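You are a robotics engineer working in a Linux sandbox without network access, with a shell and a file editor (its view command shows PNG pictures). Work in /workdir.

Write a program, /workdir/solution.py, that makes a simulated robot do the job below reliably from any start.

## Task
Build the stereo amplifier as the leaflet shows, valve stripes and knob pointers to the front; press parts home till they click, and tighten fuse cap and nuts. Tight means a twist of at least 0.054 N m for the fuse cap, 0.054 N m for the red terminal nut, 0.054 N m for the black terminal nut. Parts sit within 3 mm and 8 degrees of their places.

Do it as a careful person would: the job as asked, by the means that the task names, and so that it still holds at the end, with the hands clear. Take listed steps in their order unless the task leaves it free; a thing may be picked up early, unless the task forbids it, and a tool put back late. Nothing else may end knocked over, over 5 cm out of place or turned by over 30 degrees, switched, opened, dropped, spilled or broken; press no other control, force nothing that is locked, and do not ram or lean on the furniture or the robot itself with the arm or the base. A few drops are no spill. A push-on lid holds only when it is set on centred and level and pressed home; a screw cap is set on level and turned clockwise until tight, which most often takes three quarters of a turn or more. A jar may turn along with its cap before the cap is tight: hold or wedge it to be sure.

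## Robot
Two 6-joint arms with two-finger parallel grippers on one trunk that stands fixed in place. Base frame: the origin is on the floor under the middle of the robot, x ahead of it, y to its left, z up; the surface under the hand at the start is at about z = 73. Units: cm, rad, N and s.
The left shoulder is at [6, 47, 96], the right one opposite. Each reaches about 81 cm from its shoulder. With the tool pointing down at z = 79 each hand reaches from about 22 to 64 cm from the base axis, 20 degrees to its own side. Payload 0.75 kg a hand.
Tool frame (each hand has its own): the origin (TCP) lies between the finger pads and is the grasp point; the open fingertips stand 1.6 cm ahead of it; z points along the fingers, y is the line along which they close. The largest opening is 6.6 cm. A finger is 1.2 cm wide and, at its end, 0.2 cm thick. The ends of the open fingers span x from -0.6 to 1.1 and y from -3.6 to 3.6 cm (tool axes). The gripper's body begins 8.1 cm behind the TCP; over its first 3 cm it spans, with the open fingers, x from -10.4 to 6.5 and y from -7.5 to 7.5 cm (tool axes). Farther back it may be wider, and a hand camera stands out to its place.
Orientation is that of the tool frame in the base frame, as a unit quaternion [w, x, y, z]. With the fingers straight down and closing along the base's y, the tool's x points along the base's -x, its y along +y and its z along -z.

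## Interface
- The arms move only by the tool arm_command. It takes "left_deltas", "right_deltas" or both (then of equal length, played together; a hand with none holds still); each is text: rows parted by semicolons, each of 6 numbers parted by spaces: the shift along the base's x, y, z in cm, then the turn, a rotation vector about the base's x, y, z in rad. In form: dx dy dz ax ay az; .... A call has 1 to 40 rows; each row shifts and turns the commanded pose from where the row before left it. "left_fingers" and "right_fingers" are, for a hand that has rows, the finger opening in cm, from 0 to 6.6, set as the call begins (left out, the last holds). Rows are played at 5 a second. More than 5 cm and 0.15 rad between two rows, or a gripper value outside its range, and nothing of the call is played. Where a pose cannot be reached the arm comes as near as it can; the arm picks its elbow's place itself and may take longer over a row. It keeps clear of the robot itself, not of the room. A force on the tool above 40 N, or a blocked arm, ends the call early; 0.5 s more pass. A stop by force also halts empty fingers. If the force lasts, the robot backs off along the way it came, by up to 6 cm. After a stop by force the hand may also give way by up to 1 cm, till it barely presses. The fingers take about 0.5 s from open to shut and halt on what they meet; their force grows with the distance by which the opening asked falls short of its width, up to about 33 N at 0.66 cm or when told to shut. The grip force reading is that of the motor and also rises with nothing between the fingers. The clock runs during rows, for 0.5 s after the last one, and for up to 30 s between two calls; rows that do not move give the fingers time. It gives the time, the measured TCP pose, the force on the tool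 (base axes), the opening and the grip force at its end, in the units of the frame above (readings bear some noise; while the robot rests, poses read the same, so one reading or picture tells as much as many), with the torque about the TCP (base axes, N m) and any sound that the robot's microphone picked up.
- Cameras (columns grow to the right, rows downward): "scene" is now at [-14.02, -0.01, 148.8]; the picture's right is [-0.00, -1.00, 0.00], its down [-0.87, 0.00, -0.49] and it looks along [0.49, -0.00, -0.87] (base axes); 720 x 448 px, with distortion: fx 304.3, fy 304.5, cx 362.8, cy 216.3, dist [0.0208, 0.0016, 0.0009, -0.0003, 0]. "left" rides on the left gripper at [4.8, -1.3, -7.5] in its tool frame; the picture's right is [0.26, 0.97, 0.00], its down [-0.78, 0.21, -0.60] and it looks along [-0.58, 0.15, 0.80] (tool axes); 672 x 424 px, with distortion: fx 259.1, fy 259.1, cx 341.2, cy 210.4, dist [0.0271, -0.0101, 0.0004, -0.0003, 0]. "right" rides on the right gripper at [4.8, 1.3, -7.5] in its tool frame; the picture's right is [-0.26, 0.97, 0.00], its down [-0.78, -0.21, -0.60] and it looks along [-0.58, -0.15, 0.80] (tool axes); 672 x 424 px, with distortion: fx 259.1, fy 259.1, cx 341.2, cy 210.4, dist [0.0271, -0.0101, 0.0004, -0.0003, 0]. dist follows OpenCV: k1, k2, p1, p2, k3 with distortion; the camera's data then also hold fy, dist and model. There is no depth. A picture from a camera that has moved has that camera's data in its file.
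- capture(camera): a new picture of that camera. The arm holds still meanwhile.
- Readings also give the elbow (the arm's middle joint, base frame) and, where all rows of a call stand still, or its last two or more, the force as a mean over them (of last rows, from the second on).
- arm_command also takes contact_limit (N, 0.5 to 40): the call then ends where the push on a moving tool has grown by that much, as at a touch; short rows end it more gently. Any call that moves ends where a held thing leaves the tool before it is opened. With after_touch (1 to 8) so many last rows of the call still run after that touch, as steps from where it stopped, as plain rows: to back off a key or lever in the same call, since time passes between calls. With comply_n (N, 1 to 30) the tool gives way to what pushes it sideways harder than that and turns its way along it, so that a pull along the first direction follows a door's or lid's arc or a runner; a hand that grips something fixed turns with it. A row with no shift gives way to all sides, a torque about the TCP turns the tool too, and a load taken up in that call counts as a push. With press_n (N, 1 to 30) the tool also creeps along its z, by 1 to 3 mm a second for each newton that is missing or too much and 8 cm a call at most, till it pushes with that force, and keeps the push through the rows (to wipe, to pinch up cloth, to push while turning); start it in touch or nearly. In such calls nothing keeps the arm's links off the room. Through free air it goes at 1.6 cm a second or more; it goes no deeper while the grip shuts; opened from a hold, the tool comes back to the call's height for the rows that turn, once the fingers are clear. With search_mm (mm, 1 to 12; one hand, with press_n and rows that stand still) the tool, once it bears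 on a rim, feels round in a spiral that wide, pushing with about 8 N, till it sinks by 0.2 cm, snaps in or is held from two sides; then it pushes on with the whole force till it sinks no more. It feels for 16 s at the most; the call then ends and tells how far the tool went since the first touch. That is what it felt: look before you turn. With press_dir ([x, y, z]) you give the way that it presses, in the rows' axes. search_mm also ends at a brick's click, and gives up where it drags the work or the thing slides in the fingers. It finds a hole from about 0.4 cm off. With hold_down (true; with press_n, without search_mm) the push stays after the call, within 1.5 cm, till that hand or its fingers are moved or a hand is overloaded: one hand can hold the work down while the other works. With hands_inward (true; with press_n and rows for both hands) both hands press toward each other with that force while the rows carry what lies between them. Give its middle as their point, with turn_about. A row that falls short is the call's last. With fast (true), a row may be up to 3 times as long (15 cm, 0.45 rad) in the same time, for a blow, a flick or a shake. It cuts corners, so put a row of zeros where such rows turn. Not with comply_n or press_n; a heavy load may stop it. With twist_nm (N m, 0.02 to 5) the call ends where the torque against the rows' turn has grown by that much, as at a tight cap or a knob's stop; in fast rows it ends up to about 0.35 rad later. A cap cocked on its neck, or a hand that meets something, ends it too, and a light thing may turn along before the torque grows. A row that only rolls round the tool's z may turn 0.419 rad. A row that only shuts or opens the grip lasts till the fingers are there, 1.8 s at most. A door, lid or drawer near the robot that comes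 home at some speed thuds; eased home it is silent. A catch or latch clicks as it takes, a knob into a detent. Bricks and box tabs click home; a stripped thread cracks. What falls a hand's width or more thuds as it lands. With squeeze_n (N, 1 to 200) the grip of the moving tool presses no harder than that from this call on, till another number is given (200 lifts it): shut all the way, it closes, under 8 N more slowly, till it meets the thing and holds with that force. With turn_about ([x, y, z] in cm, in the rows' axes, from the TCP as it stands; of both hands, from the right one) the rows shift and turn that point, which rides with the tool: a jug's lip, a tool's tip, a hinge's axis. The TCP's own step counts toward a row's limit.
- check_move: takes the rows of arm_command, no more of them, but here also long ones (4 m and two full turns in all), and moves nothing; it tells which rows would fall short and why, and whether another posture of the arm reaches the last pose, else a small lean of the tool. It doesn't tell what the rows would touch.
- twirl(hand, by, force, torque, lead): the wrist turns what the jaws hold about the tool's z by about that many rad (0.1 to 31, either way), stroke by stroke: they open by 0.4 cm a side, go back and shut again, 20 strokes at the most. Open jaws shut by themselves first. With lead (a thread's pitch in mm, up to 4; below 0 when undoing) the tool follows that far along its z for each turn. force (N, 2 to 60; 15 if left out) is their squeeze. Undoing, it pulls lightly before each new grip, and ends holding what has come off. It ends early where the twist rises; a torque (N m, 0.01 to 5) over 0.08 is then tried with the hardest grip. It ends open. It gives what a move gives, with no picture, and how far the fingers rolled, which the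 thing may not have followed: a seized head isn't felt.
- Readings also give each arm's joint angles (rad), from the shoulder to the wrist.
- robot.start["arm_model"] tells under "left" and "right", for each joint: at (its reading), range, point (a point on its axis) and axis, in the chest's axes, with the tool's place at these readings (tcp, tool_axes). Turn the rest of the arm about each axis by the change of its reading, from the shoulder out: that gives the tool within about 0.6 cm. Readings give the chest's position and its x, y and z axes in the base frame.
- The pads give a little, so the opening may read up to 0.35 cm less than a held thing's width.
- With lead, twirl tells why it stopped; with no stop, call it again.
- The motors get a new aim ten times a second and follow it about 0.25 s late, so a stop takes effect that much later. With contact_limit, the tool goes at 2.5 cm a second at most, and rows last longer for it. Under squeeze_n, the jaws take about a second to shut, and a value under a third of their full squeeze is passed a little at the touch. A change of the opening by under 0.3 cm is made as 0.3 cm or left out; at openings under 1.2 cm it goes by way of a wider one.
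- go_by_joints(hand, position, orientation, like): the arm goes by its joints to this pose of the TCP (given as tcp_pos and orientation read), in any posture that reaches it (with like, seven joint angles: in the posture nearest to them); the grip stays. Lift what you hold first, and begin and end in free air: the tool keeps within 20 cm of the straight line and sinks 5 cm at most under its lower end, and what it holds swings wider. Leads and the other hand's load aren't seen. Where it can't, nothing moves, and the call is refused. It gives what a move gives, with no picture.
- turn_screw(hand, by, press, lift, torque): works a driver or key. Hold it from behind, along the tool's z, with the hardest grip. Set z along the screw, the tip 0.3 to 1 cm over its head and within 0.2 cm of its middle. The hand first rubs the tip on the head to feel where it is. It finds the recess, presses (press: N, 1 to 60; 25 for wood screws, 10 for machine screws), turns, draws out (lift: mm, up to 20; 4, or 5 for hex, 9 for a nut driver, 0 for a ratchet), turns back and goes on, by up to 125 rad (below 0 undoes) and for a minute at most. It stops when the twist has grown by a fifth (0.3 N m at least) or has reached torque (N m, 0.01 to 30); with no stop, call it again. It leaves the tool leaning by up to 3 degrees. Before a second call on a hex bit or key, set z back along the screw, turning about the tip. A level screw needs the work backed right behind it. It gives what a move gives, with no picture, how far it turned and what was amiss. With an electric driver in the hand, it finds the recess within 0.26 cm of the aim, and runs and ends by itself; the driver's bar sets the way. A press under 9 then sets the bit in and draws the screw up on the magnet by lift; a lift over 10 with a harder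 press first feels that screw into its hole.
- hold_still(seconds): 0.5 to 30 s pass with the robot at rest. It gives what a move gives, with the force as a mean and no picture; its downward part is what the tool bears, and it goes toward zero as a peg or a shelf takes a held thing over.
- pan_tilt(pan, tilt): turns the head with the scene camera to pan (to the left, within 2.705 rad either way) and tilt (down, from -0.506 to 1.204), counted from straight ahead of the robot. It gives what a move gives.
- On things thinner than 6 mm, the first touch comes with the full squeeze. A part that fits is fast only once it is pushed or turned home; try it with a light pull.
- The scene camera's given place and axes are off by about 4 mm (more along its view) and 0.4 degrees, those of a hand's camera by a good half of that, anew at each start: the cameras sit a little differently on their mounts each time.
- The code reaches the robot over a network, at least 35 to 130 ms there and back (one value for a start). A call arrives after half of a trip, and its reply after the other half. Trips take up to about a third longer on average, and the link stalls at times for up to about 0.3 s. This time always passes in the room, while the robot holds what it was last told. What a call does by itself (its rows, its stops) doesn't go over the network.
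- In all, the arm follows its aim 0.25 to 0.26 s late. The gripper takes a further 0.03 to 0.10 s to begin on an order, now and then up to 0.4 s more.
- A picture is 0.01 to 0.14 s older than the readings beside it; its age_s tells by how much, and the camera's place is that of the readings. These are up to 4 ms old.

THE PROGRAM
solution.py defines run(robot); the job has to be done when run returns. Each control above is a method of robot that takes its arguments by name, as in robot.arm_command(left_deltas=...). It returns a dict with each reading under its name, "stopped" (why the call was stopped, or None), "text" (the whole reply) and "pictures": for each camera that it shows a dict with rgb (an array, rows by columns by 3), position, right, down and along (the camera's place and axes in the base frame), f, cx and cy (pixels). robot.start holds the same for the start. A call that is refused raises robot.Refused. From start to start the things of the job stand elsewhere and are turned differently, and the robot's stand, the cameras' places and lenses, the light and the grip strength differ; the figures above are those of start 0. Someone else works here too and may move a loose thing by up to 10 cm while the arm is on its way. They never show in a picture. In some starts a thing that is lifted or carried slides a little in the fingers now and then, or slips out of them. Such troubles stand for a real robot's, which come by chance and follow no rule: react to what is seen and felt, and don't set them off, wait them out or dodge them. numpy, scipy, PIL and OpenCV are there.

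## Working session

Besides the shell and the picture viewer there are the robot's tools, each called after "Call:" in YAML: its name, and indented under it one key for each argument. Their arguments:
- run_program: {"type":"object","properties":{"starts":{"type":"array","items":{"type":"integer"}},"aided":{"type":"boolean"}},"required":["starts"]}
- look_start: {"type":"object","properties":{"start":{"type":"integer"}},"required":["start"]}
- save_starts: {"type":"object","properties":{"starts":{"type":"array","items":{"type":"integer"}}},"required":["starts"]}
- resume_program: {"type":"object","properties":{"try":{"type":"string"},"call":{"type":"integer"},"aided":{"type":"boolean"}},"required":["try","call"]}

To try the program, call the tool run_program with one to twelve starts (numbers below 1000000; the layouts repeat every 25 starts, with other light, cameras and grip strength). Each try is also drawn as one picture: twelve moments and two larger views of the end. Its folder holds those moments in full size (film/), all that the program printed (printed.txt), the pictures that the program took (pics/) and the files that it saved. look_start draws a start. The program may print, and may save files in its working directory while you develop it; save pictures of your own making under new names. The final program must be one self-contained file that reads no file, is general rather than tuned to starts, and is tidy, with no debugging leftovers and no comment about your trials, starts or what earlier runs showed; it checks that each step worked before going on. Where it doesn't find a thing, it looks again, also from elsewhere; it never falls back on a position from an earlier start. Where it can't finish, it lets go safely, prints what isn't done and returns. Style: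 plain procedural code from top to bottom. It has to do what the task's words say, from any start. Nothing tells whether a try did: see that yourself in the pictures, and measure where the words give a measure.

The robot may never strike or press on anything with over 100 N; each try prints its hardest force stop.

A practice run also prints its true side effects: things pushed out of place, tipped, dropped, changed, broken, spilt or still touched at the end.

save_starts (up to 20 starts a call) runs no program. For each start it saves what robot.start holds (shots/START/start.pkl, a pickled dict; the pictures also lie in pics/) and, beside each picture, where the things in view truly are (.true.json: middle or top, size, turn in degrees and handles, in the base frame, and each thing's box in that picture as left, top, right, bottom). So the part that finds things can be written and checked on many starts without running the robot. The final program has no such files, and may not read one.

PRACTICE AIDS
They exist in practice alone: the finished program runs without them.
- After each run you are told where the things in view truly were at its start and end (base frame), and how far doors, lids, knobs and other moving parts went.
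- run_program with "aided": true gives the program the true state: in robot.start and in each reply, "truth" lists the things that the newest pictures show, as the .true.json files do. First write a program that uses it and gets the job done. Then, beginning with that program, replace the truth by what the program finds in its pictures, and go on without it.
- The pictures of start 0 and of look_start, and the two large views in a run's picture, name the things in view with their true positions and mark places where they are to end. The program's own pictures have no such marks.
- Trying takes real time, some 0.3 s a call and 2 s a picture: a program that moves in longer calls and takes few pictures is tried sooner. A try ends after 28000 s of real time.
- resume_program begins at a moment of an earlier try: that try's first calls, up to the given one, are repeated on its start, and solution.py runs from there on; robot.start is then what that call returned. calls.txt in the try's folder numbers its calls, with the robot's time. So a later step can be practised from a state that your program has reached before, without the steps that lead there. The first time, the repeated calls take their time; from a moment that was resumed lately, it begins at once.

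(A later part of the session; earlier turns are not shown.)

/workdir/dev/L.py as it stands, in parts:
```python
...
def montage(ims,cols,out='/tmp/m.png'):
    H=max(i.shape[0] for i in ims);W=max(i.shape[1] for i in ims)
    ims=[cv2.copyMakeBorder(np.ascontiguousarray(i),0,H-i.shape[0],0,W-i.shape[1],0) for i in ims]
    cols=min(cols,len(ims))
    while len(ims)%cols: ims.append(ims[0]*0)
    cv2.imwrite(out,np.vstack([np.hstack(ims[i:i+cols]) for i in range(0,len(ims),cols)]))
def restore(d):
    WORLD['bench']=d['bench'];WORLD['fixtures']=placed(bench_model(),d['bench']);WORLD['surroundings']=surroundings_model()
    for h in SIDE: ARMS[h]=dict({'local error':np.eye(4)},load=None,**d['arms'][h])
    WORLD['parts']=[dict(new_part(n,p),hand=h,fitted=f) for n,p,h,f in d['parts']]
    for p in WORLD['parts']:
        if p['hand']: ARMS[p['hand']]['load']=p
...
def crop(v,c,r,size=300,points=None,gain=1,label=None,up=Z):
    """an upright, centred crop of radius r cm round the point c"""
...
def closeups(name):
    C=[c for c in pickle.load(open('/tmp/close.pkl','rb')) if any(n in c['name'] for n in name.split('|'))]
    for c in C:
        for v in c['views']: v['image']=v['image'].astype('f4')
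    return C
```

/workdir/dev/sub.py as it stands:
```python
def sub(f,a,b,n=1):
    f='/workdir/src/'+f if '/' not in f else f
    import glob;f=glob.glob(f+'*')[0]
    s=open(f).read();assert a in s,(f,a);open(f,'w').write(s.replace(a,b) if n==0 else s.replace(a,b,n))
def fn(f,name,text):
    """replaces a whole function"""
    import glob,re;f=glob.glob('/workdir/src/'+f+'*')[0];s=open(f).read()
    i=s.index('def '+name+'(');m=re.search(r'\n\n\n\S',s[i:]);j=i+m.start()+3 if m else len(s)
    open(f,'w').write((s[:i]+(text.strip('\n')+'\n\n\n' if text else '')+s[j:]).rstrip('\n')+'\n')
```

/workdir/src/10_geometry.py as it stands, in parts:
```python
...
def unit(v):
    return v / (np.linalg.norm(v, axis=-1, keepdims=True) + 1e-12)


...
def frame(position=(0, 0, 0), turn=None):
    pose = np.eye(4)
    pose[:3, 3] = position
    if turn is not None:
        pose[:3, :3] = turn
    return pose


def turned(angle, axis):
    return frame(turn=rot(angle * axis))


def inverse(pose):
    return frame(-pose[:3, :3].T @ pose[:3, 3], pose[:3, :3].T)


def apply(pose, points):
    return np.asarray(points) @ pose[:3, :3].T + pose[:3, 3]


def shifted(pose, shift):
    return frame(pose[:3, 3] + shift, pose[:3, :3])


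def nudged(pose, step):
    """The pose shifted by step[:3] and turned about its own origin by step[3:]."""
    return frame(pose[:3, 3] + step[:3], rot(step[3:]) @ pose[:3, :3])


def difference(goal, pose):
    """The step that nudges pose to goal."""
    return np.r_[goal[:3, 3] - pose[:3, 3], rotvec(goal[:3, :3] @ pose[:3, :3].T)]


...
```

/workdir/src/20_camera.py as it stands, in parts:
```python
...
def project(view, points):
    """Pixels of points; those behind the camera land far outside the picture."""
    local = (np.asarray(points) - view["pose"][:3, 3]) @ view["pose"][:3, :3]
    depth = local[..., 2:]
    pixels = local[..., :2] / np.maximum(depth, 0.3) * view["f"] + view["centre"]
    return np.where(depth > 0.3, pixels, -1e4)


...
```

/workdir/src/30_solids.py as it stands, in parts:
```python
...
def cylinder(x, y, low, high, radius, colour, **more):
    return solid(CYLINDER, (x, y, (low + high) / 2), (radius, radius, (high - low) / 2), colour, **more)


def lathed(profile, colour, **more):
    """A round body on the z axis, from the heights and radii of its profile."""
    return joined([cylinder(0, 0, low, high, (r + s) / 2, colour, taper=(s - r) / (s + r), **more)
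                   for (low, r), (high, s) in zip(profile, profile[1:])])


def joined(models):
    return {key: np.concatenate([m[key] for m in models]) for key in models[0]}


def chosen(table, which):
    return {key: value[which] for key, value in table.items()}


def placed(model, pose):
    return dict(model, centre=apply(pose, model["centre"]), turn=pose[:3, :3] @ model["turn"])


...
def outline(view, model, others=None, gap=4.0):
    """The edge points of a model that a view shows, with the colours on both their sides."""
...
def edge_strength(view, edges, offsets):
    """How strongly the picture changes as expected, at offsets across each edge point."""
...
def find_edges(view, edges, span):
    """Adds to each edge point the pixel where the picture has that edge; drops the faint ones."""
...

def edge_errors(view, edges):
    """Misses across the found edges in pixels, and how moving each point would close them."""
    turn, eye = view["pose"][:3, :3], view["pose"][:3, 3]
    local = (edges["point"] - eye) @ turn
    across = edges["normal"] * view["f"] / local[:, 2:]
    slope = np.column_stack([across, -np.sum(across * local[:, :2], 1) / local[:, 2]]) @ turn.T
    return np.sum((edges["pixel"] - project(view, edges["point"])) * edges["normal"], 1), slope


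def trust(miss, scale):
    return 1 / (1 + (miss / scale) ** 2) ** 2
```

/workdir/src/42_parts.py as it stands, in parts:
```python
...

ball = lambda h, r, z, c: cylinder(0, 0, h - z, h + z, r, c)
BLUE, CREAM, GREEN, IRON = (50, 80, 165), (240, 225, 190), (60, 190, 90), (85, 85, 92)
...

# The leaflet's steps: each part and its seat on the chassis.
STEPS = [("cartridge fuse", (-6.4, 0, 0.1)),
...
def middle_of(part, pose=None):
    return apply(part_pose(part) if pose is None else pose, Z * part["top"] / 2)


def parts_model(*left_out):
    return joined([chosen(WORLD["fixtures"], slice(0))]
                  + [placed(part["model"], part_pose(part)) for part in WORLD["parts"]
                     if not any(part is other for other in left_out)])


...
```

View /tmp/m.png

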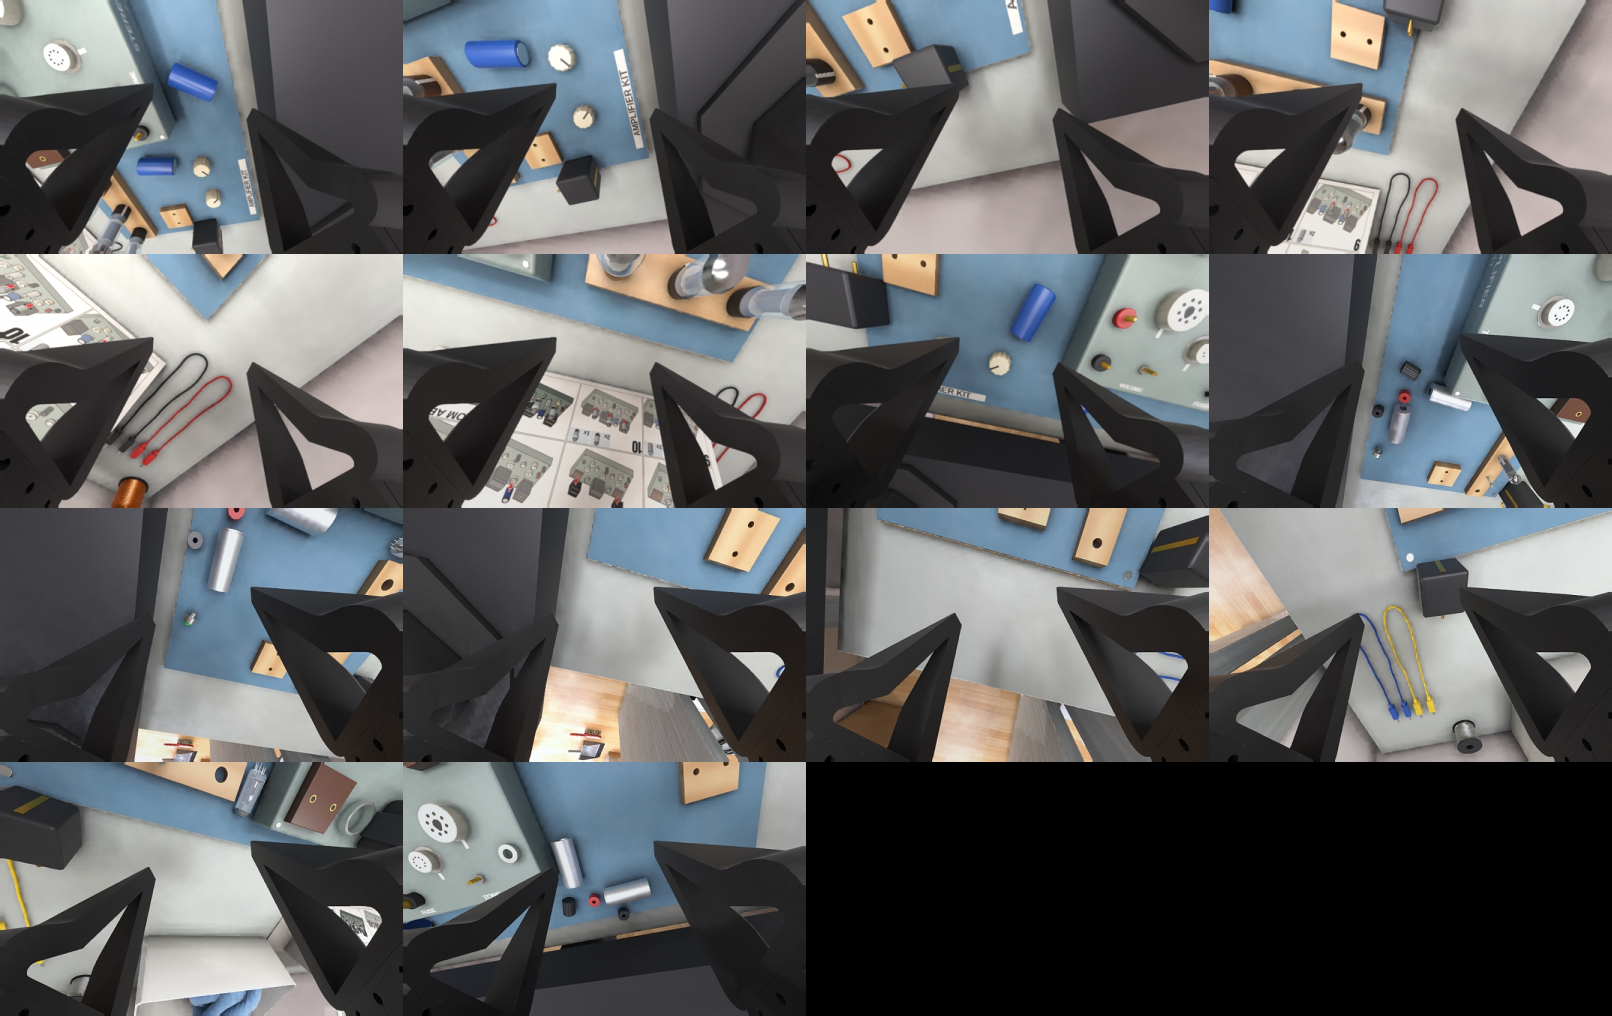

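View /workdir/start0/pics/000_scene.png

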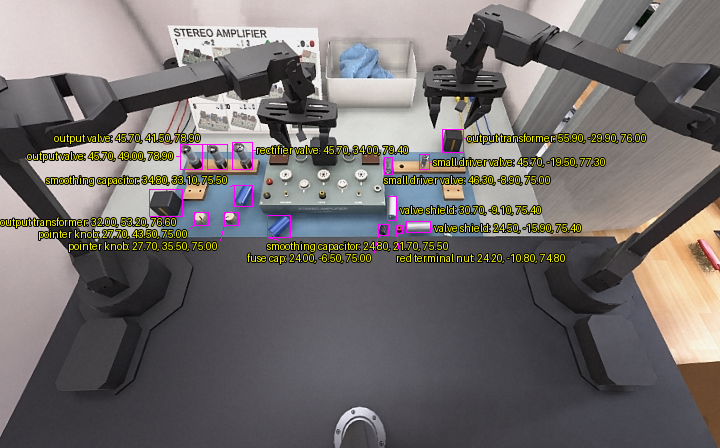

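```bash
cd /workdir && python3 - <<'E'
s=open('src/42_parts.py').read()
i=s.index('ball = lambda');j=s.index("# The leaflet's steps")
s=s[:i]+'''BLUE, CREAM, GREEN, IRON = (50, 80, 165), (240, 225, 190), (40, 150, 55), (85, 85, 92)
EBONY, GOLD = (60, 50, 48), (200, 160, 60)


def kind(solids, radius, grip, rise, fastening="click", symmetry=24, rests=("standing", "lying")):
    """Radius and height of the grip, the rise that frees it from its seat, and its like ways round."""
    model = joined(solids)
    return {"model": model, "radius": radius, "grip": grip, "rise": rise, "fastening": fastening,
            "symmetry": symmetry, "rests": rests,
            "foot": np.min(model["centre"][:, 2] - model["half"][:, 2]),
            "top": np.max(model["centre"][:, 2] + model["half"][:, 2])}


def rod(low, high, radius, colour, **more):
    return cylinder(0, 0, low, high, radius, colour, **more)


def nut(colour):
    return kind([rod(0.33, 1.58, 0.88, colour), rod(0, 0.33, 0.6, colour), rod(-0.005, 1.585, 0.24, HOLE)],
                0.88, 1.05, 1.05, "screw")


def valve(bulb, dome, plate, mica, base, **handling):
    """A valve, from the profiles of its glass, the heights and size of its plate, and its base."""
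    return kind([lathed(bulb, GLASS, weight=0.5), lathed(bulb[-1:] + dome, SHINY), box(0, 0, *plate, IRON, weight=0.5)]
                + [rod(z, z + 0.03, mica, SHINY, weight=0.5) for z in (plate[0] - 0.03, plate[1])] + base,
                symmetry=1, rests=("rack",), **handling)


def octal_base(colour):
    return [rod(0, 1.95, 1.53, colour), box(-1.57, 0, 0.16, 1.93, 0.02, 0.44, WHITE),
            rod(-1.35, 0, 0.95, SHINY, weight=0)]


KINDS = {
    "cartridge fuse": kind([rod(0.63, 2.56, 0.29, GLASS), rod(0, 0.63, 0.3, SHINY), rod(2.56, 3.19, 0.3, SHINY)],
                           0.3, 2.8, 1.65, "loose", rests=()),
    "pilot lamp jewel": kind([rod(0, 0.87, 0.89, SHINY), rod(-0.63, 0, 0.47, SHINY),
                              lathed([(0.87, 0.75), (1.32, 0.56), (1.51, 0.1)], GREEN)],
                             0.89, 0.45, 0.63, rests=("rack",)),
    "fuse cap": kind([rod(0, 2.48, 0.97, BLACK), rod(-0.005, 0.1, 0.6, HOLE)], 0.97, 1.6, 0.7, "screw"),
    "black terminal nut": nut(BLACK),
    "red terminal nut": nut(RED),
    "pointer knob": kind([lathed([(0, 1.5), (2.03, 1.35)], CREAM), box(-0.74, 0, 2.03, 2.05, 1.32, 0.27, BLACK)],
                         1.42, 1.3, 1.4, symmetry=1, rests=("standing",)),
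    "output transformer": kind([box(0, 0, 0, 5.06, 5.12, 5.12, IRON, fillet=0.3), box(0, 0, 5.06, 5.08, 0.6, 4, GOLD)]
                               + [cylinder(0, y, -1.05, 0, 0.17, BRASS) for y in (-1.5, 1.5)],
                               2.56, 2.7, 1.05, symmetry=2, rests=("lying",)),
    "smoothing capacitor": kind([rod(0, 5.78, 1.46, BLUE, fillet=0.15), rod(5.78, 5.8, 1.2, WHITE)], 1.46, 4.0, 1.15),
    "valve shield": kind([rod(0, 6.27, 1.38, SHINY), rod(-0.005, 0.1, 1.25, SHINY), rod(6.2, 6.275, 0.56, HOLE)],
                         1.38, 4.6, 5.9),
    "small driver valve": valve([(0, 1.04), (4.1, 1.04)], [(4.62, 0.74), (4.93, 0.2)], (0.73, 3.3, 0.59, 1.27), 0.81,
                                [box(-1.05, 0, 0.15, 1.95, 0.02, 0.43, SHINY, weight=0.3),
                                 rod(-0.65, 0, 0.6, SHINY, weight=0)], radius=1.04, grip=3.2, rise=0.65),
    "output valve": valve([(1.95, 1.46), (6.95, 1.46)], [(7.7, 1.15), (8.05, 0.5)], (2.82, 5.95, 1.0, 1.73), 1.2,
                          octal_base(EBONY), radius=1.46, grip=5.8, rise=1.35),
    "rectifier valve": valve([(1.95, 1.4), (4.84, 1.93), (5.93, 1.99), (7.6, 1.61)], [(8.63, 1.07), (9.12, 0.23)],
                             (2.95, 6.55, 1.0, 1.78), 1.18, octal_base(BROWN), radius=1.97, grip=5.4, rise=1.35),
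}

'''+s[j:]
open('src/42_parts.py','w').write(s)
E
cat > src/56_fit.py <<'E'
# ---------------------------------------------------------------------------
# Fitting a part's pose to pictures.
# ---------------------------------------------------------------------------

NOISE = np.random.default_rng(0).normal(size=(6, 1200, 6))


def part_edges(view, model, others):
    """The edge points of a part that a view shows. Glass hides nothing."""
    glass = np.all(model["colour"] == GLASS, 1)
    found = [outline(view, chosen(model, ~glass), others, 3.5)]
    if glass.any():
        found.append(outline(view, dict(model, weight=model["weight"] * glass), others, 3.5))
    return joined(found)


def pose_slopes(slope, points, pivot, spread):
    """How each edge moves in its picture, for a shift along or a turn about each axis of a pivot by its spread."""
    return np.hstack([slope @ pivot[:3, :3], np.cross(points - pivot[:3, 3], slope) @ pivot[:3, :3]]) * spread


def stepped(pose, pivot, step):
    return pivot @ nudged(np.eye(4), step) @ inverse(pivot) @ pose


def search_step(views, outlines, pivot, spread, taken, reach):
    """The step, in units of the spread, that puts most of the outlines on edges; found by a swarm of guesses."""
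    offsets = np.arange(-36, 36.1, 0.75)
    slopes = np.vstack([pose_slopes(edge_slopes(view, edges), edges["point"], pivot, spread)
                        for view, edges in zip(views, outlines)]).astype(np.float32)
    strength = np.vstack([edge_strength(view, edges, offsets) for view, edges in zip(views, outlines)])
    weight = np.concatenate([edges["weight"] for edges in outlines])
    some = slice(0, None, 1 + len(weight) // 400)
    slopes, strength, weight = slopes[some], strength[some], weight[some] / (weight[some].sum() + 5)
    gain = strength / (strength + 20)
    gain -= 0.6 * ndimage.uniform_filter1d(gain, 13)
    blur = reach * np.sqrt(weight @ np.sum(slopes ** 2, 1))
    steps = np.zeros((40, 6))
    for k, noise in enumerate(NOISE):
        size = 1.3 * 0.55 ** k
        steps = np.vstack([steps, np.repeat(steps, 30, 0) + reach * size * noise])
        table = ndimage.gaussian_filter1d(ndimage.maximum_filter1d(gain, 1 + 2 * int(0.2 * blur * size)),
                                          0.5 + 0.2 * blur * size)
        index = ((steps.astype(np.float32) @ slopes.T - offsets[0]) / 0.75 + 0.5).clip(0, len(offsets) - 1)
        scores = table[np.arange(len(table)), index.astype(int)] @ weight - 0.002 * np.sum((taken + steps) ** 2, 1)
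        steps = steps[np.argsort(-scores)[:40]]
    return steps[:5].mean(0)


def fit_pose(model, views, others, guess, pivot, spread, reaches=(1.0, 0.4)):
    """A model's pose near a guess, and the share of its edges that the views confirm."""
    taken = np.zeros(6)
    for reach in reaches + (0,):
        pose = stepped(guess, pivot, taken * spread)
        outlines = [part_edges(view, placed(model, pose), others) for view in views]
        if reach:
            taken += search_step(views, outlines, stepped(pivot, pivot, taken * spread), spread, taken, reach)
    found = [find_edges(view, edges, 2.5) for view, edges in zip(views, outlines)]
    miss, slope = (np.concatenate(column) for column in zip(*map(edge_errors, views, found)))
    found = joined(found)
    slopes = pose_slopes(slope, found["point"], stepped(pivot, pivot, taken * spread), spread)
    for scale in (2.5, 1.8, 1.4, 1.2, 1.2):
        weighted = slopes.T * found["weight"] * trust(miss, scale) * 0.5
        step = np.linalg.solve(weighted @ slopes + np.eye(6), weighted @ miss - taken)
        taken, miss = taken + step, miss - slopes @ step
    match = found["weight"] @ trust(miss, 2.0) / (joined(outlines)["weight"].sum() + 5)
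    return stepped(guess, pivot, taken * spread), match
E
cd dev && python3 - <<'E'
from sub import *
fn('30','edge_errors','''def edge_slopes(view, edges):
    """How far each edge moves across itself, in pixels, as its point is shifted."""
    turn, eye = view["pose"][:3, :3], view["pose"][:3, 3]
    local = (edges["point"] - eye) @ turn
    across = edges["normal"] * view["f"] / local[:, 2:]
    return np.column_stack([across, -np.sum(across * local[:, :2], 1) / local[:, 2]]) @ turn.T


def edge_errors(view, edges):
    """Misses across the found edges in pixels, and how moving each point would close them."""
    return np.sum((edges["pixel"] - project(view, edges["point"])) * edges["normal"], 1), edge_slopes(view, edges)
''')
E
cat > ft.py <<'E'
"""repeatability of fit_pose from perturbed guesses"""
from x import *
rng=np.random.default_rng(1);ims=[]
for name in sys.argv[1:]:
  for c in closeups(name)[:8]:
    restore(c['views'][0]['state']);k=KINDS[c['name']];me=[q for q in WORLD['parts'] if np.allclose(q['pose'],c['pose'])][0];oth=joined([WORLD['fixtures'],parts_model(me)])
    mid=Z*k['top']/2;res=[];t=time.time();V=c['views'][:3]
    for i in range(4):
        g=nudged(c['pose']@frame(mid),rng.normal(size=6)*(.3,.3,.15,.03,.03,.15))@frame(-mid)
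        P,m=fit_pose(k['model'],V,oth,g,frame(apply(g,mid)),np.array([.4,.4,.25,.06,.06,.2]));res.append((P,m))
    P,m=max(res,key=lambda a:a[1])
    print(c['start'],c['name'][-14:],np.round([r[1] for r in res],2),'d',np.round([np.linalg.norm(apply(r[0],mid)-apply(P,mid)) for r in res],2),'a',np.round([np.degrees(np.linalg.norm(r[0][:3,2]-P[:3,2])) for r in res],1),'z %.2f tilt %.1f'%(apply(P,mid)[2],np.degrees(np.arccos(P[2,2]))),'%.2fs'%((time.time()-t)/4))
    ims.append(crop(V[0],apply(P,mid),k['top']*.6+.8,200,[part_edges(V[0],placed(k['model'],P),oth)['point']],1.3))
montage(ims,8)
E
python3 ft.py 'fuse cap' red black jewel knob capac shield small trans
```

```text
4 fuse cap [0.18 0.16 0.17 0.24] d [0.24 0.36 0.45 0.  ] a [10.2 11.7 22.8  0. ] z 74.85 tilt 85.5 0.13s
12 fuse cap [0.24 0.25 0.22 0.23] d [1.16 0.   1.17 1.17] a [9.2 0.  6.6 5.5] z 74.44 tilt 91.5 0.10s
19 fuse cap [0.18 0.18 0.19 0.2 ] d [0.54 1.28 0.48 0.  ] a [1.  5.5 1.5 0. ] z 74.36 tilt 88.8 0.13s
0 fuse cap [0.17 0.17 0.17 0.16] d [0.   0.23 1.41 0.92] a [ 0.   8.3 16.6 10.4] z 75.31 tilt 93.0 0.12s
4 d terminal nut [0.7  0.7  0.7  0.69] d [0.01 0.   0.   0.  ] a [0.5 0.  0.4 0.3] z 74.78 tilt 0.9 0.11s
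12 d terminal nut [0.81 0.81 0.81 0.81] d [0. 0. 0. 0.] a [0.3 0.1 0.1 0. ] z 74.80 tilt 0.3 0.11s
19 d terminal nut [0.61 0.61 0.61 0.61] d [0. 0. 0. 0.] a [0.3 0.3 0.1 0. ] z 74.80 tilt 0.6 0.11s
0 d terminal nut [0.73 0.73 0.74 0.73] d [0.   0.01 0.   0.01] a [0.5 0.7 0.  0.5] z 74.80 tilt 0.1 0.08s
4 k terminal nut [0.68 0.67 0.68 0.67] d [0. 0. 0. 0.] a [0.5 0.1 0.  0.5] z 73.83 tilt 179.1 0.13s
12 k terminal nut [0.81 0.81 0.82 0.82] d [0. 0. 0. 0.] a [0.  0.1 0.2 0. ] z 74.82 tilt 0.3 0.11s
19 k terminal nut [0.78 0.78 0.78 0.77] d [0. 0. 0. 0.] a [0.2 0.  0.2 0.2] z 74.80 tilt 0.4 0.12s
0 k terminal nut [0.73 0.72 0.73 0.72] d [0. 0. 0. 0.] a [0.2 0.7 0.  0.2] z 74.78 tilt 0.8 0.08s
0 lot lamp jewel [0.43 0.47 0.46 0.43] d [0.04 0.   0.01 0.06] a [3.  0.  0.9 5.4] z 74.89 tilt 88.4 0.12s
4 pointer knob [0.49 0.5  0.48 0.49] d [0.04 0.   0.07 0.03] a [1.8 0.  2.  1.5] z 75.07 tilt 1.1 0.12s
4 pointer knob [0.54 0.54 0.53 0.54] d [0.   0.01 0.01 0.  ] a [0.  0.2 0.3 0.1] z 75.08 tilt 1.4 0.10s
12 pointer knob [0.21 0.2  0.21 0.21] d [0.02 0.87 0.   0.05] a [0.1 1.3 0.  0.1] z 74.97 tilt 0.4 0.12s
12 pointer knob [0.55 0.56 0.56 0.56] d [0.01 0.   0.01 0.01] a [0.1 0.  0.2 0.2] z 75.07 tilt 1.5 0.13s
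19 pointer knob [0.54 0.54 0.54 0.55] d [0.02 0.01 0.01 0.  ] a [0.6 0.3 0.3 0. ] z 75.07 tilt 1.1 0.11s
19 pointer knob [0.5  0.48 0.48 0.49] d [0.   0.02 0.04 0.04] a [0.  1.  1.7 1.9] z 75.07 tilt 1.1 0.12s
0 pointer knob [0.52 0.49 0.5  0.5 ] d [0.   0.02 0.02 0.01] a [0.  2.2 1.4 0.7] z 75.02 tilt 2.4 0.12s
0 pointer knob [0.07 0.03 0.05 0.03] d [0.   1.05 0.91 1.46] a [0.  3.2 1.2 5.5] z 75.84 tilt 0.8 0.10s
4 hing capacitor [0.55 0.55 0.55 0.54] d [0. 0. 0. 0.] a [0.  0.1 0.1 0.3] z 75.52 tilt 90.2 0.13s
4 hing capacitor [0.36 0.34 0.35 0.35] d [0.   0.06 0.   0.01] a [0.  1.  0.  0.1] z 75.42 tilt 91.9 0.16s
12 hing capacitor [0.69 0.68 0.68 0.69] d [0. 0. 0. 0.] a [0.1 0.2 0.  0. ] z 76.91 tilt 0.5 0.13s
12 hing capacitor [0.51 0.23 0.47 0.51] d [0.   0.17 0.03 0.01] a [0.  0.8 0.4 0.3] z 75.47 tilt 90.6 0.14s
19 hing capacitor [0.62 0.63 0.61 0.62] d [0.02 0.   0.   0.01] a [0.3 0.  0.1 0.2] z 75.52 tilt 90.3 0.14s
19 hing capacitor [0.49 0.49 0.49 0.48] d [0. 0. 0. 0.] a [0.1 0.1 0.  0.1] z 75.52 tilt 89.8 0.12s
0 hing capacitor [0.57 0.56 0.57 0.57] d [0.   0.02 0.   0.  ] a [0.  0.3 0.1 0.1] z 75.51 tilt 90.2 0.15s
0 hing capacitor [0.51 0.51 0.44 0.51] d [0.01 0.   0.03 0.  ] a [0.2 0.  0.7 0.2] z 75.51 tilt 89.8 0.14s
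4 valve shield [0.68 0.67 0.68 0.66] d [0.   0.03 0.   0.02] a [0.  0.4 0.1 0.4] z 75.42 tilt 90.1 0.13s
4 valve shield [0.7  0.7  0.7  0.71] d [0. 0. 0. 0.] a [0.1 0.1 0.2 0. ] z 75.42 tilt 90.0 0.15s
12 valve shield [0.83 0.84 0.84 0.84] d [0. 0. 0. 0.] a [0.2 0.3 0.1 0. ] z 75.43 tilt 90.2 0.15s
12 valve shield [0.73 0.7  0.73 0.73] d [0.01 0.03 0.   0.  ] a [0.2 0.1 0.  0.1] z 75.38 tilt 90.2 0.13s
19 valve shield [0.44 0.33 0.73 0.68] d [0.07 0.1  0.   0.02] a [1.4 1.3 0.  0.1] z 75.39 tilt 90.1 0.15s
19 valve shield [0.37 0.3  0.38 0.52] d [0.13 0.11 0.38 0.  ] a [0.8 1.1 2.8 0. ] z 75.39 tilt 89.2 0.15s
0 valve shield [0.75 0.75 0.75 0.74] d [0. 0. 0. 0.] a [0.1 0.  0.1 0.1] z 75.40 tilt 89.8 0.14s
0 valve shield [0.68 0.67 0.67 0.68] d [0.   0.   0.01 0.01] a [0.  0.1 0.  0.2] z 75.40 tilt 89.8 0.13s
4 l driver valve [0.72 0.72 0.72 0.71] d [0.   0.01 0.   0.  ] a [0.  0.1 0.1 0. ] z 77.64 tilt 0.2 0.23s
4 l driver valve [0.64 0.63 0.64 0.59] d [0.   0.   0.   0.02] a [0.2 0.1 0.  0.5] z 77.66 tilt 0.4 0.27s
12 l driver valve [0.73 0.73 0.73 0.73] d [0. 0. 0. 0.] a [0.  0.  0.  0.1] z 77.65 tilt 0.4 0.27s
12 l driver valve [0.68 0.69 0.69 0.68] d [0. 0. 0. 0.] a [0.  0.  0.1 0. ] z 77.65 tilt 0.4 0.24s
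19 l driver valve [0.7  0.69 0.7  0.7 ] d [0. 0. 0. 0.] a [0.1 0.  0.  0.1] z 77.65 tilt 0.5 0.24s
19 l driver valve [0.63 0.63 0.63 0.62] d [0.01 0.   0.01 0.01] a [0.2 0.  0.1 0.1] z 77.66 tilt 0.5 0.24s
0 l driver valve [0.56 0.5  0.56 0.31] d [0.   0.07 0.   0.89] a [ 0.2  0.8  0.  17.4] z 74.98 tilt 90.4 0.20s
0 l driver valve [0.68 0.68 0.68 0.68] d [0. 0. 0. 0.] a [0.1 0.1 0.  0. ] z 77.66 tilt 0.4 0.23s
4 ut transformer [0.19 0.22 0.14 0.17] d [0.71 0.   0.47 0.85] a [ 5.5  0.   2.6 28.3] z 76.58 tilt 92.4 0.15s
4 ut transformer [0.53 0.6  0.57 0.57] d [0.02 0.   0.01 0.01] a [0.2 0.  0.  0.1] z 76.25 tilt 94.5 0.16s
12 ut transformer [0.18 0.19 0.19 0.27] d [0.39 0.21 0.32 0.  ] a [31.3 30.8 31.3  0. ] z 76.72 tilt 95.5 0.15s
12 ut transformer [0.57 0.57 0.57 0.52] d [0.   0.01 0.01 0.03] a [0.  0.1 0.1 0.7] z 76.12 tilt 89.9 0.16s
19 ut transformer [0.38 0.54 0.54 0.54] d [0.05 0.   0.   0.  ] a [0.8 0.  0.  0.1] z 76.61 tilt 90.1 0.16s
19 ut transformer [0.59 0.35 0.43 0.57] d [0.   0.18 0.04 0.01] a [0.  1.4 2.1 0.2] z 76.08 tilt 90.4 0.15s
0 ut transformer [0.56 0.56 0.56 0.58] d [0.05 0.05 0.06 0.  ] a [1.2 1.2 1.2 0. ] z 76.57 tilt 89.9 0.15s
0 ut transformer [0.28 0.54 0.54 0.53] d [0.06 0.   0.   0.01] a [2.9 0.  0.1 0. ] z 76.12 tilt 89.5 0.16s
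```

View /tmp/m.png

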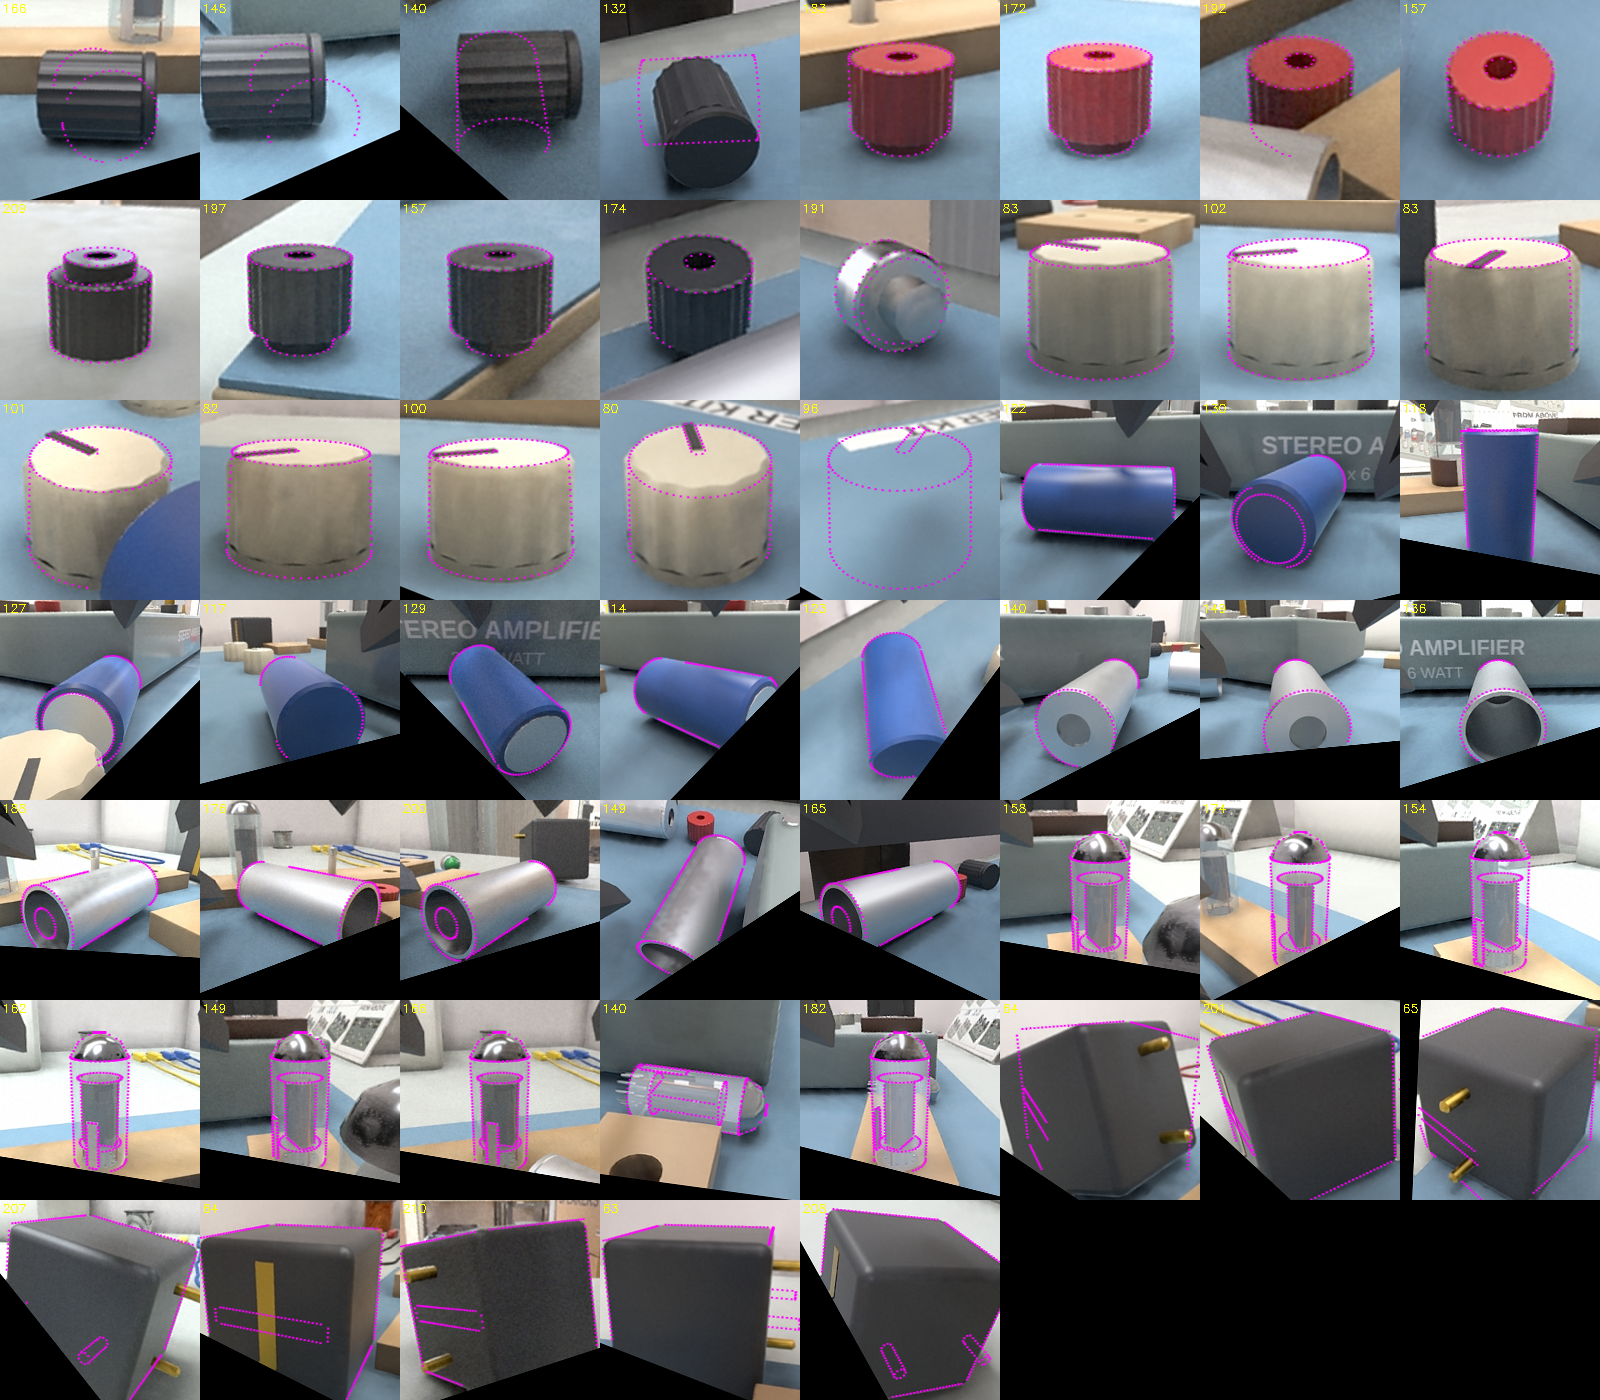

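```bash
cd /workdir && cat >> src/56_fit.py <<'E'


def evidence(model, views, others):
    """Grows with each edge of a model that the views have, and falls with each that they lack."""
    total = 0
    for view in views if model["weight"].any() else []:
        edges = part_edges(view, model, others)
        strength = edge_strength(view, edges, np.linspace(-1.2, 1.2, 3)).max(1)
        total += edges["weight"] @ (strength / (strength + 12) - 0.42)
    return total


def like_turns(part):
    """The turns of a part that move only its stripe, pointer or pins."""
    if part["symmetry"] == 2:
        middle = frame(Z * part["top"] / 2)
        faces = [turned(angle, Y) for angle in SPINS[::6]] + [turned(angle, X) for angle in SPINS[6::12]]
        return [middle @ face @ turned(spin, Z) @ inverse(middle) for face in faces for spin in (0, np.pi / 2)]
    return [turned(spin, Z) for spin in (np.radians(np.arange(0, 360, 8)) if part["symmetry"] == 1 else [0])]


def resting_pose(part, views, guesses):
    """A part's pose near one of the guesses, its match, and by how much that way round beats any other."""
    model, others = part["model"], joined([WORLD["fixtures"], parts_model(part)])
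    marks = (model["centre"][:, 1] != 0) | (model["form"] == BOX)
    marks[0] = False
    ways = []
    for guess in guesses:
        pose, _ = fit_pose(chosen(model, ~marks), views, others, guess, frame(middle_of(part, guess)), RESTING_SPREAD)
        body = evidence(placed(chosen(model, ~marks), pose), views, others)
        ways += [(body + evidence(placed(dict(model, weight=marks * 1.0), pose @ turn), views, others), pose @ turn)
                 for turn in like_turns(part)]
    best, pose = max(ways, key=lambda way: way[0])
    rivals = [score for score, other in ways if np.linalg.norm(difference(other, pose)[3:]) > 0.7]
    pose, match = fit_pose(model, views, others, pose, frame(middle_of(part, pose)), 0.5 * RESTING_SPREAD, (0.5,))
    return pose, match, best - max(rivals, default=-np.inf)


def flipped(part, pose):
    return pose @ frame(Z * (part["top"] + part["foot"]), rot(np.pi * Y))
E
cd dev && python3 - <<'E'
from sub import *
sub('56','\n\n\ndef part_edges','\nRESTING_SPREAD = np.array([0.4, 0.4, 0.25, 0.08, 0.08, 0.2])\n\n\ndef part_edges')
sub('42','rod(-0.005, 0.1, 1.25, SHINY)','rod(-0.005, 0.1, 1.25, BLACK)')
sub('42','lathed([(0, 1.5), (2.03, 1.35)], CREAM)','lathed([(0, 1.5), (2.03, 1.43)], CREAM, fillet=0.12)')
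E
cat > ft.py <<'E'
"""resting_pose on the close-ups"""
from x import *
rng=np.random.default_rng(1);ims=[];out={}
for name in sys.argv[1:]:
  for c in closeups(name)[:8]:
    restore(c['views'][0]['state']);me=[q for q in WORLD['parts'] if np.allclose(q['pose'],c['pose'])][0];oth=joined([WORLD['fixtures'],parts_model(me)])
    mid=Z*me['top']/2;t=time.time();V=c['views'];g=c['pose']
    if 'cap' in name and 'capa' not in name: g=nudged(g@frame(mid),[0,0,0,0,0,np.pi/2])@frame(-mid)
    if 'trans' in name: g=max([fit_pose(chosen(me['model'],[0]),V,oth,nudged(g@frame(mid),[0,0,0,0,0,a])@frame(-mid),frame(apply(g,mid)),RESTING_SPREAD) for a in (0,.52,1.04)],key=lambda a:a[1])[0]
    G=[g] if me['symmetry']==2 or (me['symmetry']==1 and g[2,2]>.9) else [g,flipped(me,g)]
    P,m,mg=resting_pose(me,V,G);t=time.time()-t;o=''
    for sel in ([0,1],[2,3],[0,3]):
        P2,m2,mg2=resting_pose(me,[V[i%len(V)] for i in sel],G);a=np.degrees(np.linalg.norm(difference(P,P2)[3:]) if me['symmetry']==1 else np.arccos(np.clip(P[:3,2]@P2[:3,2],-1,1)));o+=' | %.2f %5.1f %4.0f'%(m2,mg2,a)
    print('%2d'%c['start'],c['name'][-10:],'%.2f %5.1f'%(m,mg),o,'z %.2f tilt %.1f yaw %.0f'%(P[2,3] if P[2,2]>.9 else apply(P,mid)[2],np.degrees(np.arccos(P[2,2])),np.degrees(np.arctan2(P[1,0],P[0,0]))-90),'%.1fs'%t)
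    v=max(V,key=lambda v:abs(unit(v['pose'][:3,3]-P[:3,3])@P[:3,2]) if me['symmetry']>1 else -unit(v['pose'][:3,3]-P[:3,3])@P[:3,0])
    ims.append(crop(v,apply(P,mid),me['top']*.6+.8,200,[part_edges(v,placed(me['model'],P),oth)['point'][::2]],1.3))
montage(ims,8)
E
python3 ft.py 'fuse cap' black jewel knob capac shield small trans rectif 'output v'
```

```text
 4 fuse cap 0.62  27.2  | 0.66  11.1    1 | 0.59  17.2    1 | 0.57  10.7    1 z 74.99 tilt 88.8 yaw -188 0.4s
12 fuse cap 0.57  20.0  | 0.49   3.6  178 | 0.73  17.7    1 | 0.58   9.6    2 z 75.01 tilt 88.3 yaw -108 0.4s
19 fuse cap 0.58  17.7  | 0.57  11.0    0 | 0.59   7.7    1 | 0.62   8.2    1 z 74.99 tilt 88.9 yaw -218 0.4s
 0 fuse cap 0.68  25.8  | 0.68  14.9    1 | 0.69  11.7    0 | 0.71  13.8    1 z 75.00 tilt 88.3 yaw -108 0.4s
 4 rminal nut 0.66  64.0  | 0.70  39.5    1 | 0.64  33.7    1 | 0.70  34.2    0 z 73.83 tilt 179.2 yaw -45 0.3s
12 rminal nut 0.79 101.3  | 0.84  41.9    1 | 0.76  41.6    0 | 0.81  46.0    0 z 74.03 tilt 1.0 yaw -248 0.4s
19 rminal nut 0.76  71.8  | 0.83  56.1    1 | 0.74  44.6    1 | 0.76  30.2    0 z 74.01 tilt 0.7 yaw -204 0.4s
 0 rminal nut 0.75  38.6  | 0.77  27.9    1 | 0.74  11.0    1 | 0.80  22.9    0 z 73.99 tilt 0.8 yaw -198 0.4s
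 0 lamp jewel 0.64  45.5  | 0.69  27.8    0 | 0.56   8.0    1 | 0.68  12.3    1 z 74.87 tilt 90.6 yaw -197 0.4s
 4 inter knob 0.52  42.3  | 0.62  12.7    9 | 0.54  28.7    6 | 0.59  22.0    2 z 74.03 tilt 1.2 yaw -186 0.5s
 4 inter knob 0.51  37.3  | 0.51   9.1   12 | 0.59  34.1    7 | 0.63  15.0    4 z 74.04 tilt 1.7 yaw -146 0.5s
12 inter knob 0.15   8.2  | 0.26   8.2    6 | 0.16   3.2   19 | 0.26   8.1    6 z 74.04 tilt 1.8 yaw -57 0.5s
12 inter knob 0.49  47.1  | 0.49  22.3    7 | 0.52  25.4    3 | 0.57  31.1    5 z 74.05 tilt 0.9 yaw -142 0.5s
19 inter knob 0.50  29.8  | 0.51   7.5   19 | 0.54  24.9    2 | 0.49  16.2    4 z 74.05 tilt 0.3 yaw -51 0.5s
19 inter knob 0.47  36.6  | 0.49   5.9   21 | 0.55  31.1    3 | 0.49  16.2    6 z 74.05 tilt 0.8 yaw -144 0.5s
 0 inter knob 0.49  61.7  | 0.53  30.3    1 | 0.49  31.3    4 | 0.50  29.5    1 z 74.00 tilt 1.4 yaw -50 0.5s
 0 inter knob 0.10   5.9  | 0.18   1.8    2 | 0.02   0.0    6 | 0.07   3.1  108 z 74.89 tilt 2.8 yaw -14 0.5s
 4  capacitor 0.58  23.6  | 0.57   2.0    0 | 0.58  21.0    1 | 0.57   1.1    0 z 75.52 tilt 90.0 yaw -176 0.4s
 4  capacitor 0.47  27.9  | 0.48  24.6    1 | 0.49   3.6    0 | 0.46  24.6    0 z 75.48 tilt 89.9 yaw 49 0.4s
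12  capacitor 0.68  53.0  | 0.67  28.3    1 | 0.74  37.7    0 | 0.69   8.1  180 z 74.01 tilt 0.3 yaw -90 0.5s
12  capacitor 0.54  24.3  | 0.62  21.0    0 | 0.53   1.4    1 | 0.59  16.9    0 z 75.47 tilt 90.5 yaw -165 0.4s
19  capacitor 0.60  36.1  | 0.58  34.1    0 | 0.67   0.3    0 | 0.52  18.6    1 z 75.53 tilt 90.4 yaw -180 0.4s
19  capacitor 0.54  26.9  | 0.60  23.1    0 | 0.49   5.3    0 | 0.51  20.5    0 z 75.51 tilt 90.3 yaw -204 0.4s
 0  capacitor 0.55  18.2  | 0.48   1.0    1 | 0.64  21.7    0 | 0.55  25.5    0 z 75.50 tilt 90.2 yaw 89 0.4s
 0  capacitor 0.53  28.6  | 0.59  10.1    0 | 0.48  18.2    0 | 0.57  24.8    1 z 75.50 tilt 90.1 yaw -103 0.4s
 4 lve shield 0.71  34.7  | 0.66  30.3    0 | 0.81   0.0    0 | 0.77  19.8    0 z 75.41 tilt 89.8 yaw -137 0.4s
 4 lve shield 0.70  35.8  | 0.71  38.1    0 | 0.76   2.4  180 | 0.72  12.8    0 z 75.41 tilt 89.8 yaw -57 0.5s
12 lve shield 0.71  41.8  | 0.75  30.9    0 | 0.82   0.1    1 | 0.74  34.8    0 z 75.41 tilt 89.3 yaw -92 0.5s
12 lve shield 0.76  40.8  | 0.76  43.0    0 | 0.77   2.2  180 | 0.76  31.7    0 z 75.38 tilt 89.7 yaw 22 0.5s
19 lve shield 0.72  48.6  | 0.67  46.9    0 | 0.79   7.7    0 | 0.79  17.7    0 z 75.38 tilt 89.6 yaw -69 0.5s
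19 lve shield 0.64  85.0  | 0.58  65.7  180 | 0.70  50.6    0 | 0.61  52.1    1 z 75.39 tilt 89.9 yaw 20 0.6s
 0 lve shield 0.78  42.3  | 0.78  11.9    0 | 0.78  27.6    0 | 0.78  36.2    0 z 75.39 tilt 89.7 yaw 85 0.5s
 0 lve shield 0.69  83.6  | 0.75  36.4    0 | 0.73  43.6    0 | 0.72  60.1    0 z 75.38 tilt 89.8 yaw -178 0.5s
 4 iver valve 0.70  39.4  | 0.70  26.4    0 | 0.71   0.5  161 | 0.69   8.9    1 z 75.18 tilt 0.3 yaw -76 1.3s
 4 iver valve 0.65  39.4  | 0.67  25.0    1 | 0.65   2.1  157 | 0.70  23.7    1 z 75.19 tilt 0.3 yaw -119 1.3s
12 iver valve 0.69  44.3  | 0.71  30.6    0 | 0.72   6.7    2 | 0.68  24.7    1 z 75.18 tilt 0.1 yaw -76 1.4s
12 iver valve 0.70  29.2  | 0.69  19.7    1 | 0.71   5.8    2 | 0.73  10.9    1 z 75.19 tilt 0.4 yaw -120 1.4s
19 iver valve 0.66  37.1  | 0.70  27.7    0 | 0.66   0.7   47 | 0.65  13.2    0 z 75.18 tilt 0.5 yaw -75 1.4s
19 iver valve 0.62  38.7  | 0.65  23.3    0 | 0.60  14.2    2 | 0.64  21.1    1 z 75.20 tilt 0.2 yaw -121 1.4s
 0 iver valve 0.59  25.2  | 0.62   2.8  153 | 0.57  17.4    0 | 0.60   1.7   11 z 74.97 tilt 89.9 yaw -184 2.2s
 0 iver valve 0.69  43.1  | 0.69  24.6    1 | 0.67   9.7    1 | 0.69  28.5    1 z 75.19 tilt 0.2 yaw -120 1.3s
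 4 ransformer 0.24   4.2  | 0.30   3.2    3 | 0.37   1.4   86 | 0.35   0.3   97 z 76.35 tilt 87.7 yaw -22 0.9s
 4 ransformer 0.70  69.2  | 0.70  23.7    1 | 0.72  34.2    0 | 0.77  33.3    0 z 76.24 tilt 94.8 yaw 67 0.9s
12 ransformer 0.67  35.4  | 0.67  20.9    0 | 0.81  21.1    0 | 0.73  37.7    1 z 76.61 tilt 90.3 yaw -188 0.9s
12 ransformer 0.65  60.5  | 0.73  35.1    0 | 0.59   5.0    0 | 0.56   9.1    0 z 76.12 tilt 77.8 yaw 79 0.9s
19 ransformer 0.67  53.5  | 0.75  51.9    0 | 0.59   0.5   90 | 0.81  46.1    0 z 76.60 tilt 90.1 yaw -174 0.9s
19 ransformer 0.65  58.5  | 0.71  33.1    0 | 0.66  11.9    0 | 0.68   3.9   90 z 76.09 tilt 89.9 yaw 37 0.9s
 0 ransformer 0.74  83.6  | 0.78  36.5    0 | 0.75  45.0    0 | 0.85   1.4    1 z 76.57 tilt 90.2 yaw -178 0.8s
 0 ransformer 0.64  34.9  | 0.79  23.6    0 | 0.56   6.6    1 | 0.74   0.7  180 z 76.13 tilt 77.4 yaw -186 1.0s
 4 fier valve 0.60  12.1  | 0.58   0.7  180 | 0.62   3.5    1 | 0.61   6.9    1 z 75.59 tilt 0.2 yaw -71 2.1s
12 fier valve 0.63  33.7  | 0.63  19.7    0 | 0.65   0.1  179 | 0.60   2.1    0 z 75.58 tilt 0.3 yaw -70 2.1s
19 fier valve 0.58  12.4  | 0.56   2.6   31 | 0.62   2.1    1 | 0.61   4.3    2 z 75.59 tilt 0.2 yaw -74 1.8s
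 0 fier valve 0.53  35.7  | 0.50   6.4    1 | 0.56   3.9  118 | 0.57  12.4    0 z 75.60 tilt 0.1 yaw -67 1.8s
 4 tput valve 0.63  58.3  | 0.65  21.3    0 | 0.62  27.9    0 | 0.66  46.2    0 z 75.62 tilt 0.3 yaw -116 1.6s
 4 tput valve 0.66  45.2  | 0.64   8.5    0 | 0.68  24.2    0 | 0.65   9.5    0 z 75.62 tilt 0.1 yaw -56 1.8s
12 tput valve 0.66  23.5  | 0.65  13.6    0 | 0.71   4.3    1 | 0.66  13.5    0 z 75.61 tilt 0.1 yaw -115 1.5s
12 tput valve 0.69  16.6  | 0.68   7.7    0 | 0.66   1.1    0 | 0.63  10.6  179 z 75.61 tilt 0.1 yaw -55 1.2s
19 tput valve 0.63  48.4  | 0.66  36.0    0 | 0.66  10.8    1 | 0.62  15.6    0 z 75.63 tilt 0.1 yaw -115 1.9s
19 tput valve 0.66  22.9  | 0.63   4.1    0 | 0.70  19.5    0 | 0.59   0.2  180 z 75.61 tilt 0.1 yaw -55 1.5s
 0 tput valve 0.62  39.6  | 0.65  24.3    0 | 0.62  12.4    0 | 0.68  42.5    0 z 75.62 tilt 0.2 yaw -114 1.5s
 0 tput valve 0.61  46.3  | 0.62  20.7    0 | 0.62   8.8    0 | 0.56   2.5   58 z 75.61 tilt 0.1 yaw -55 1.6s
```

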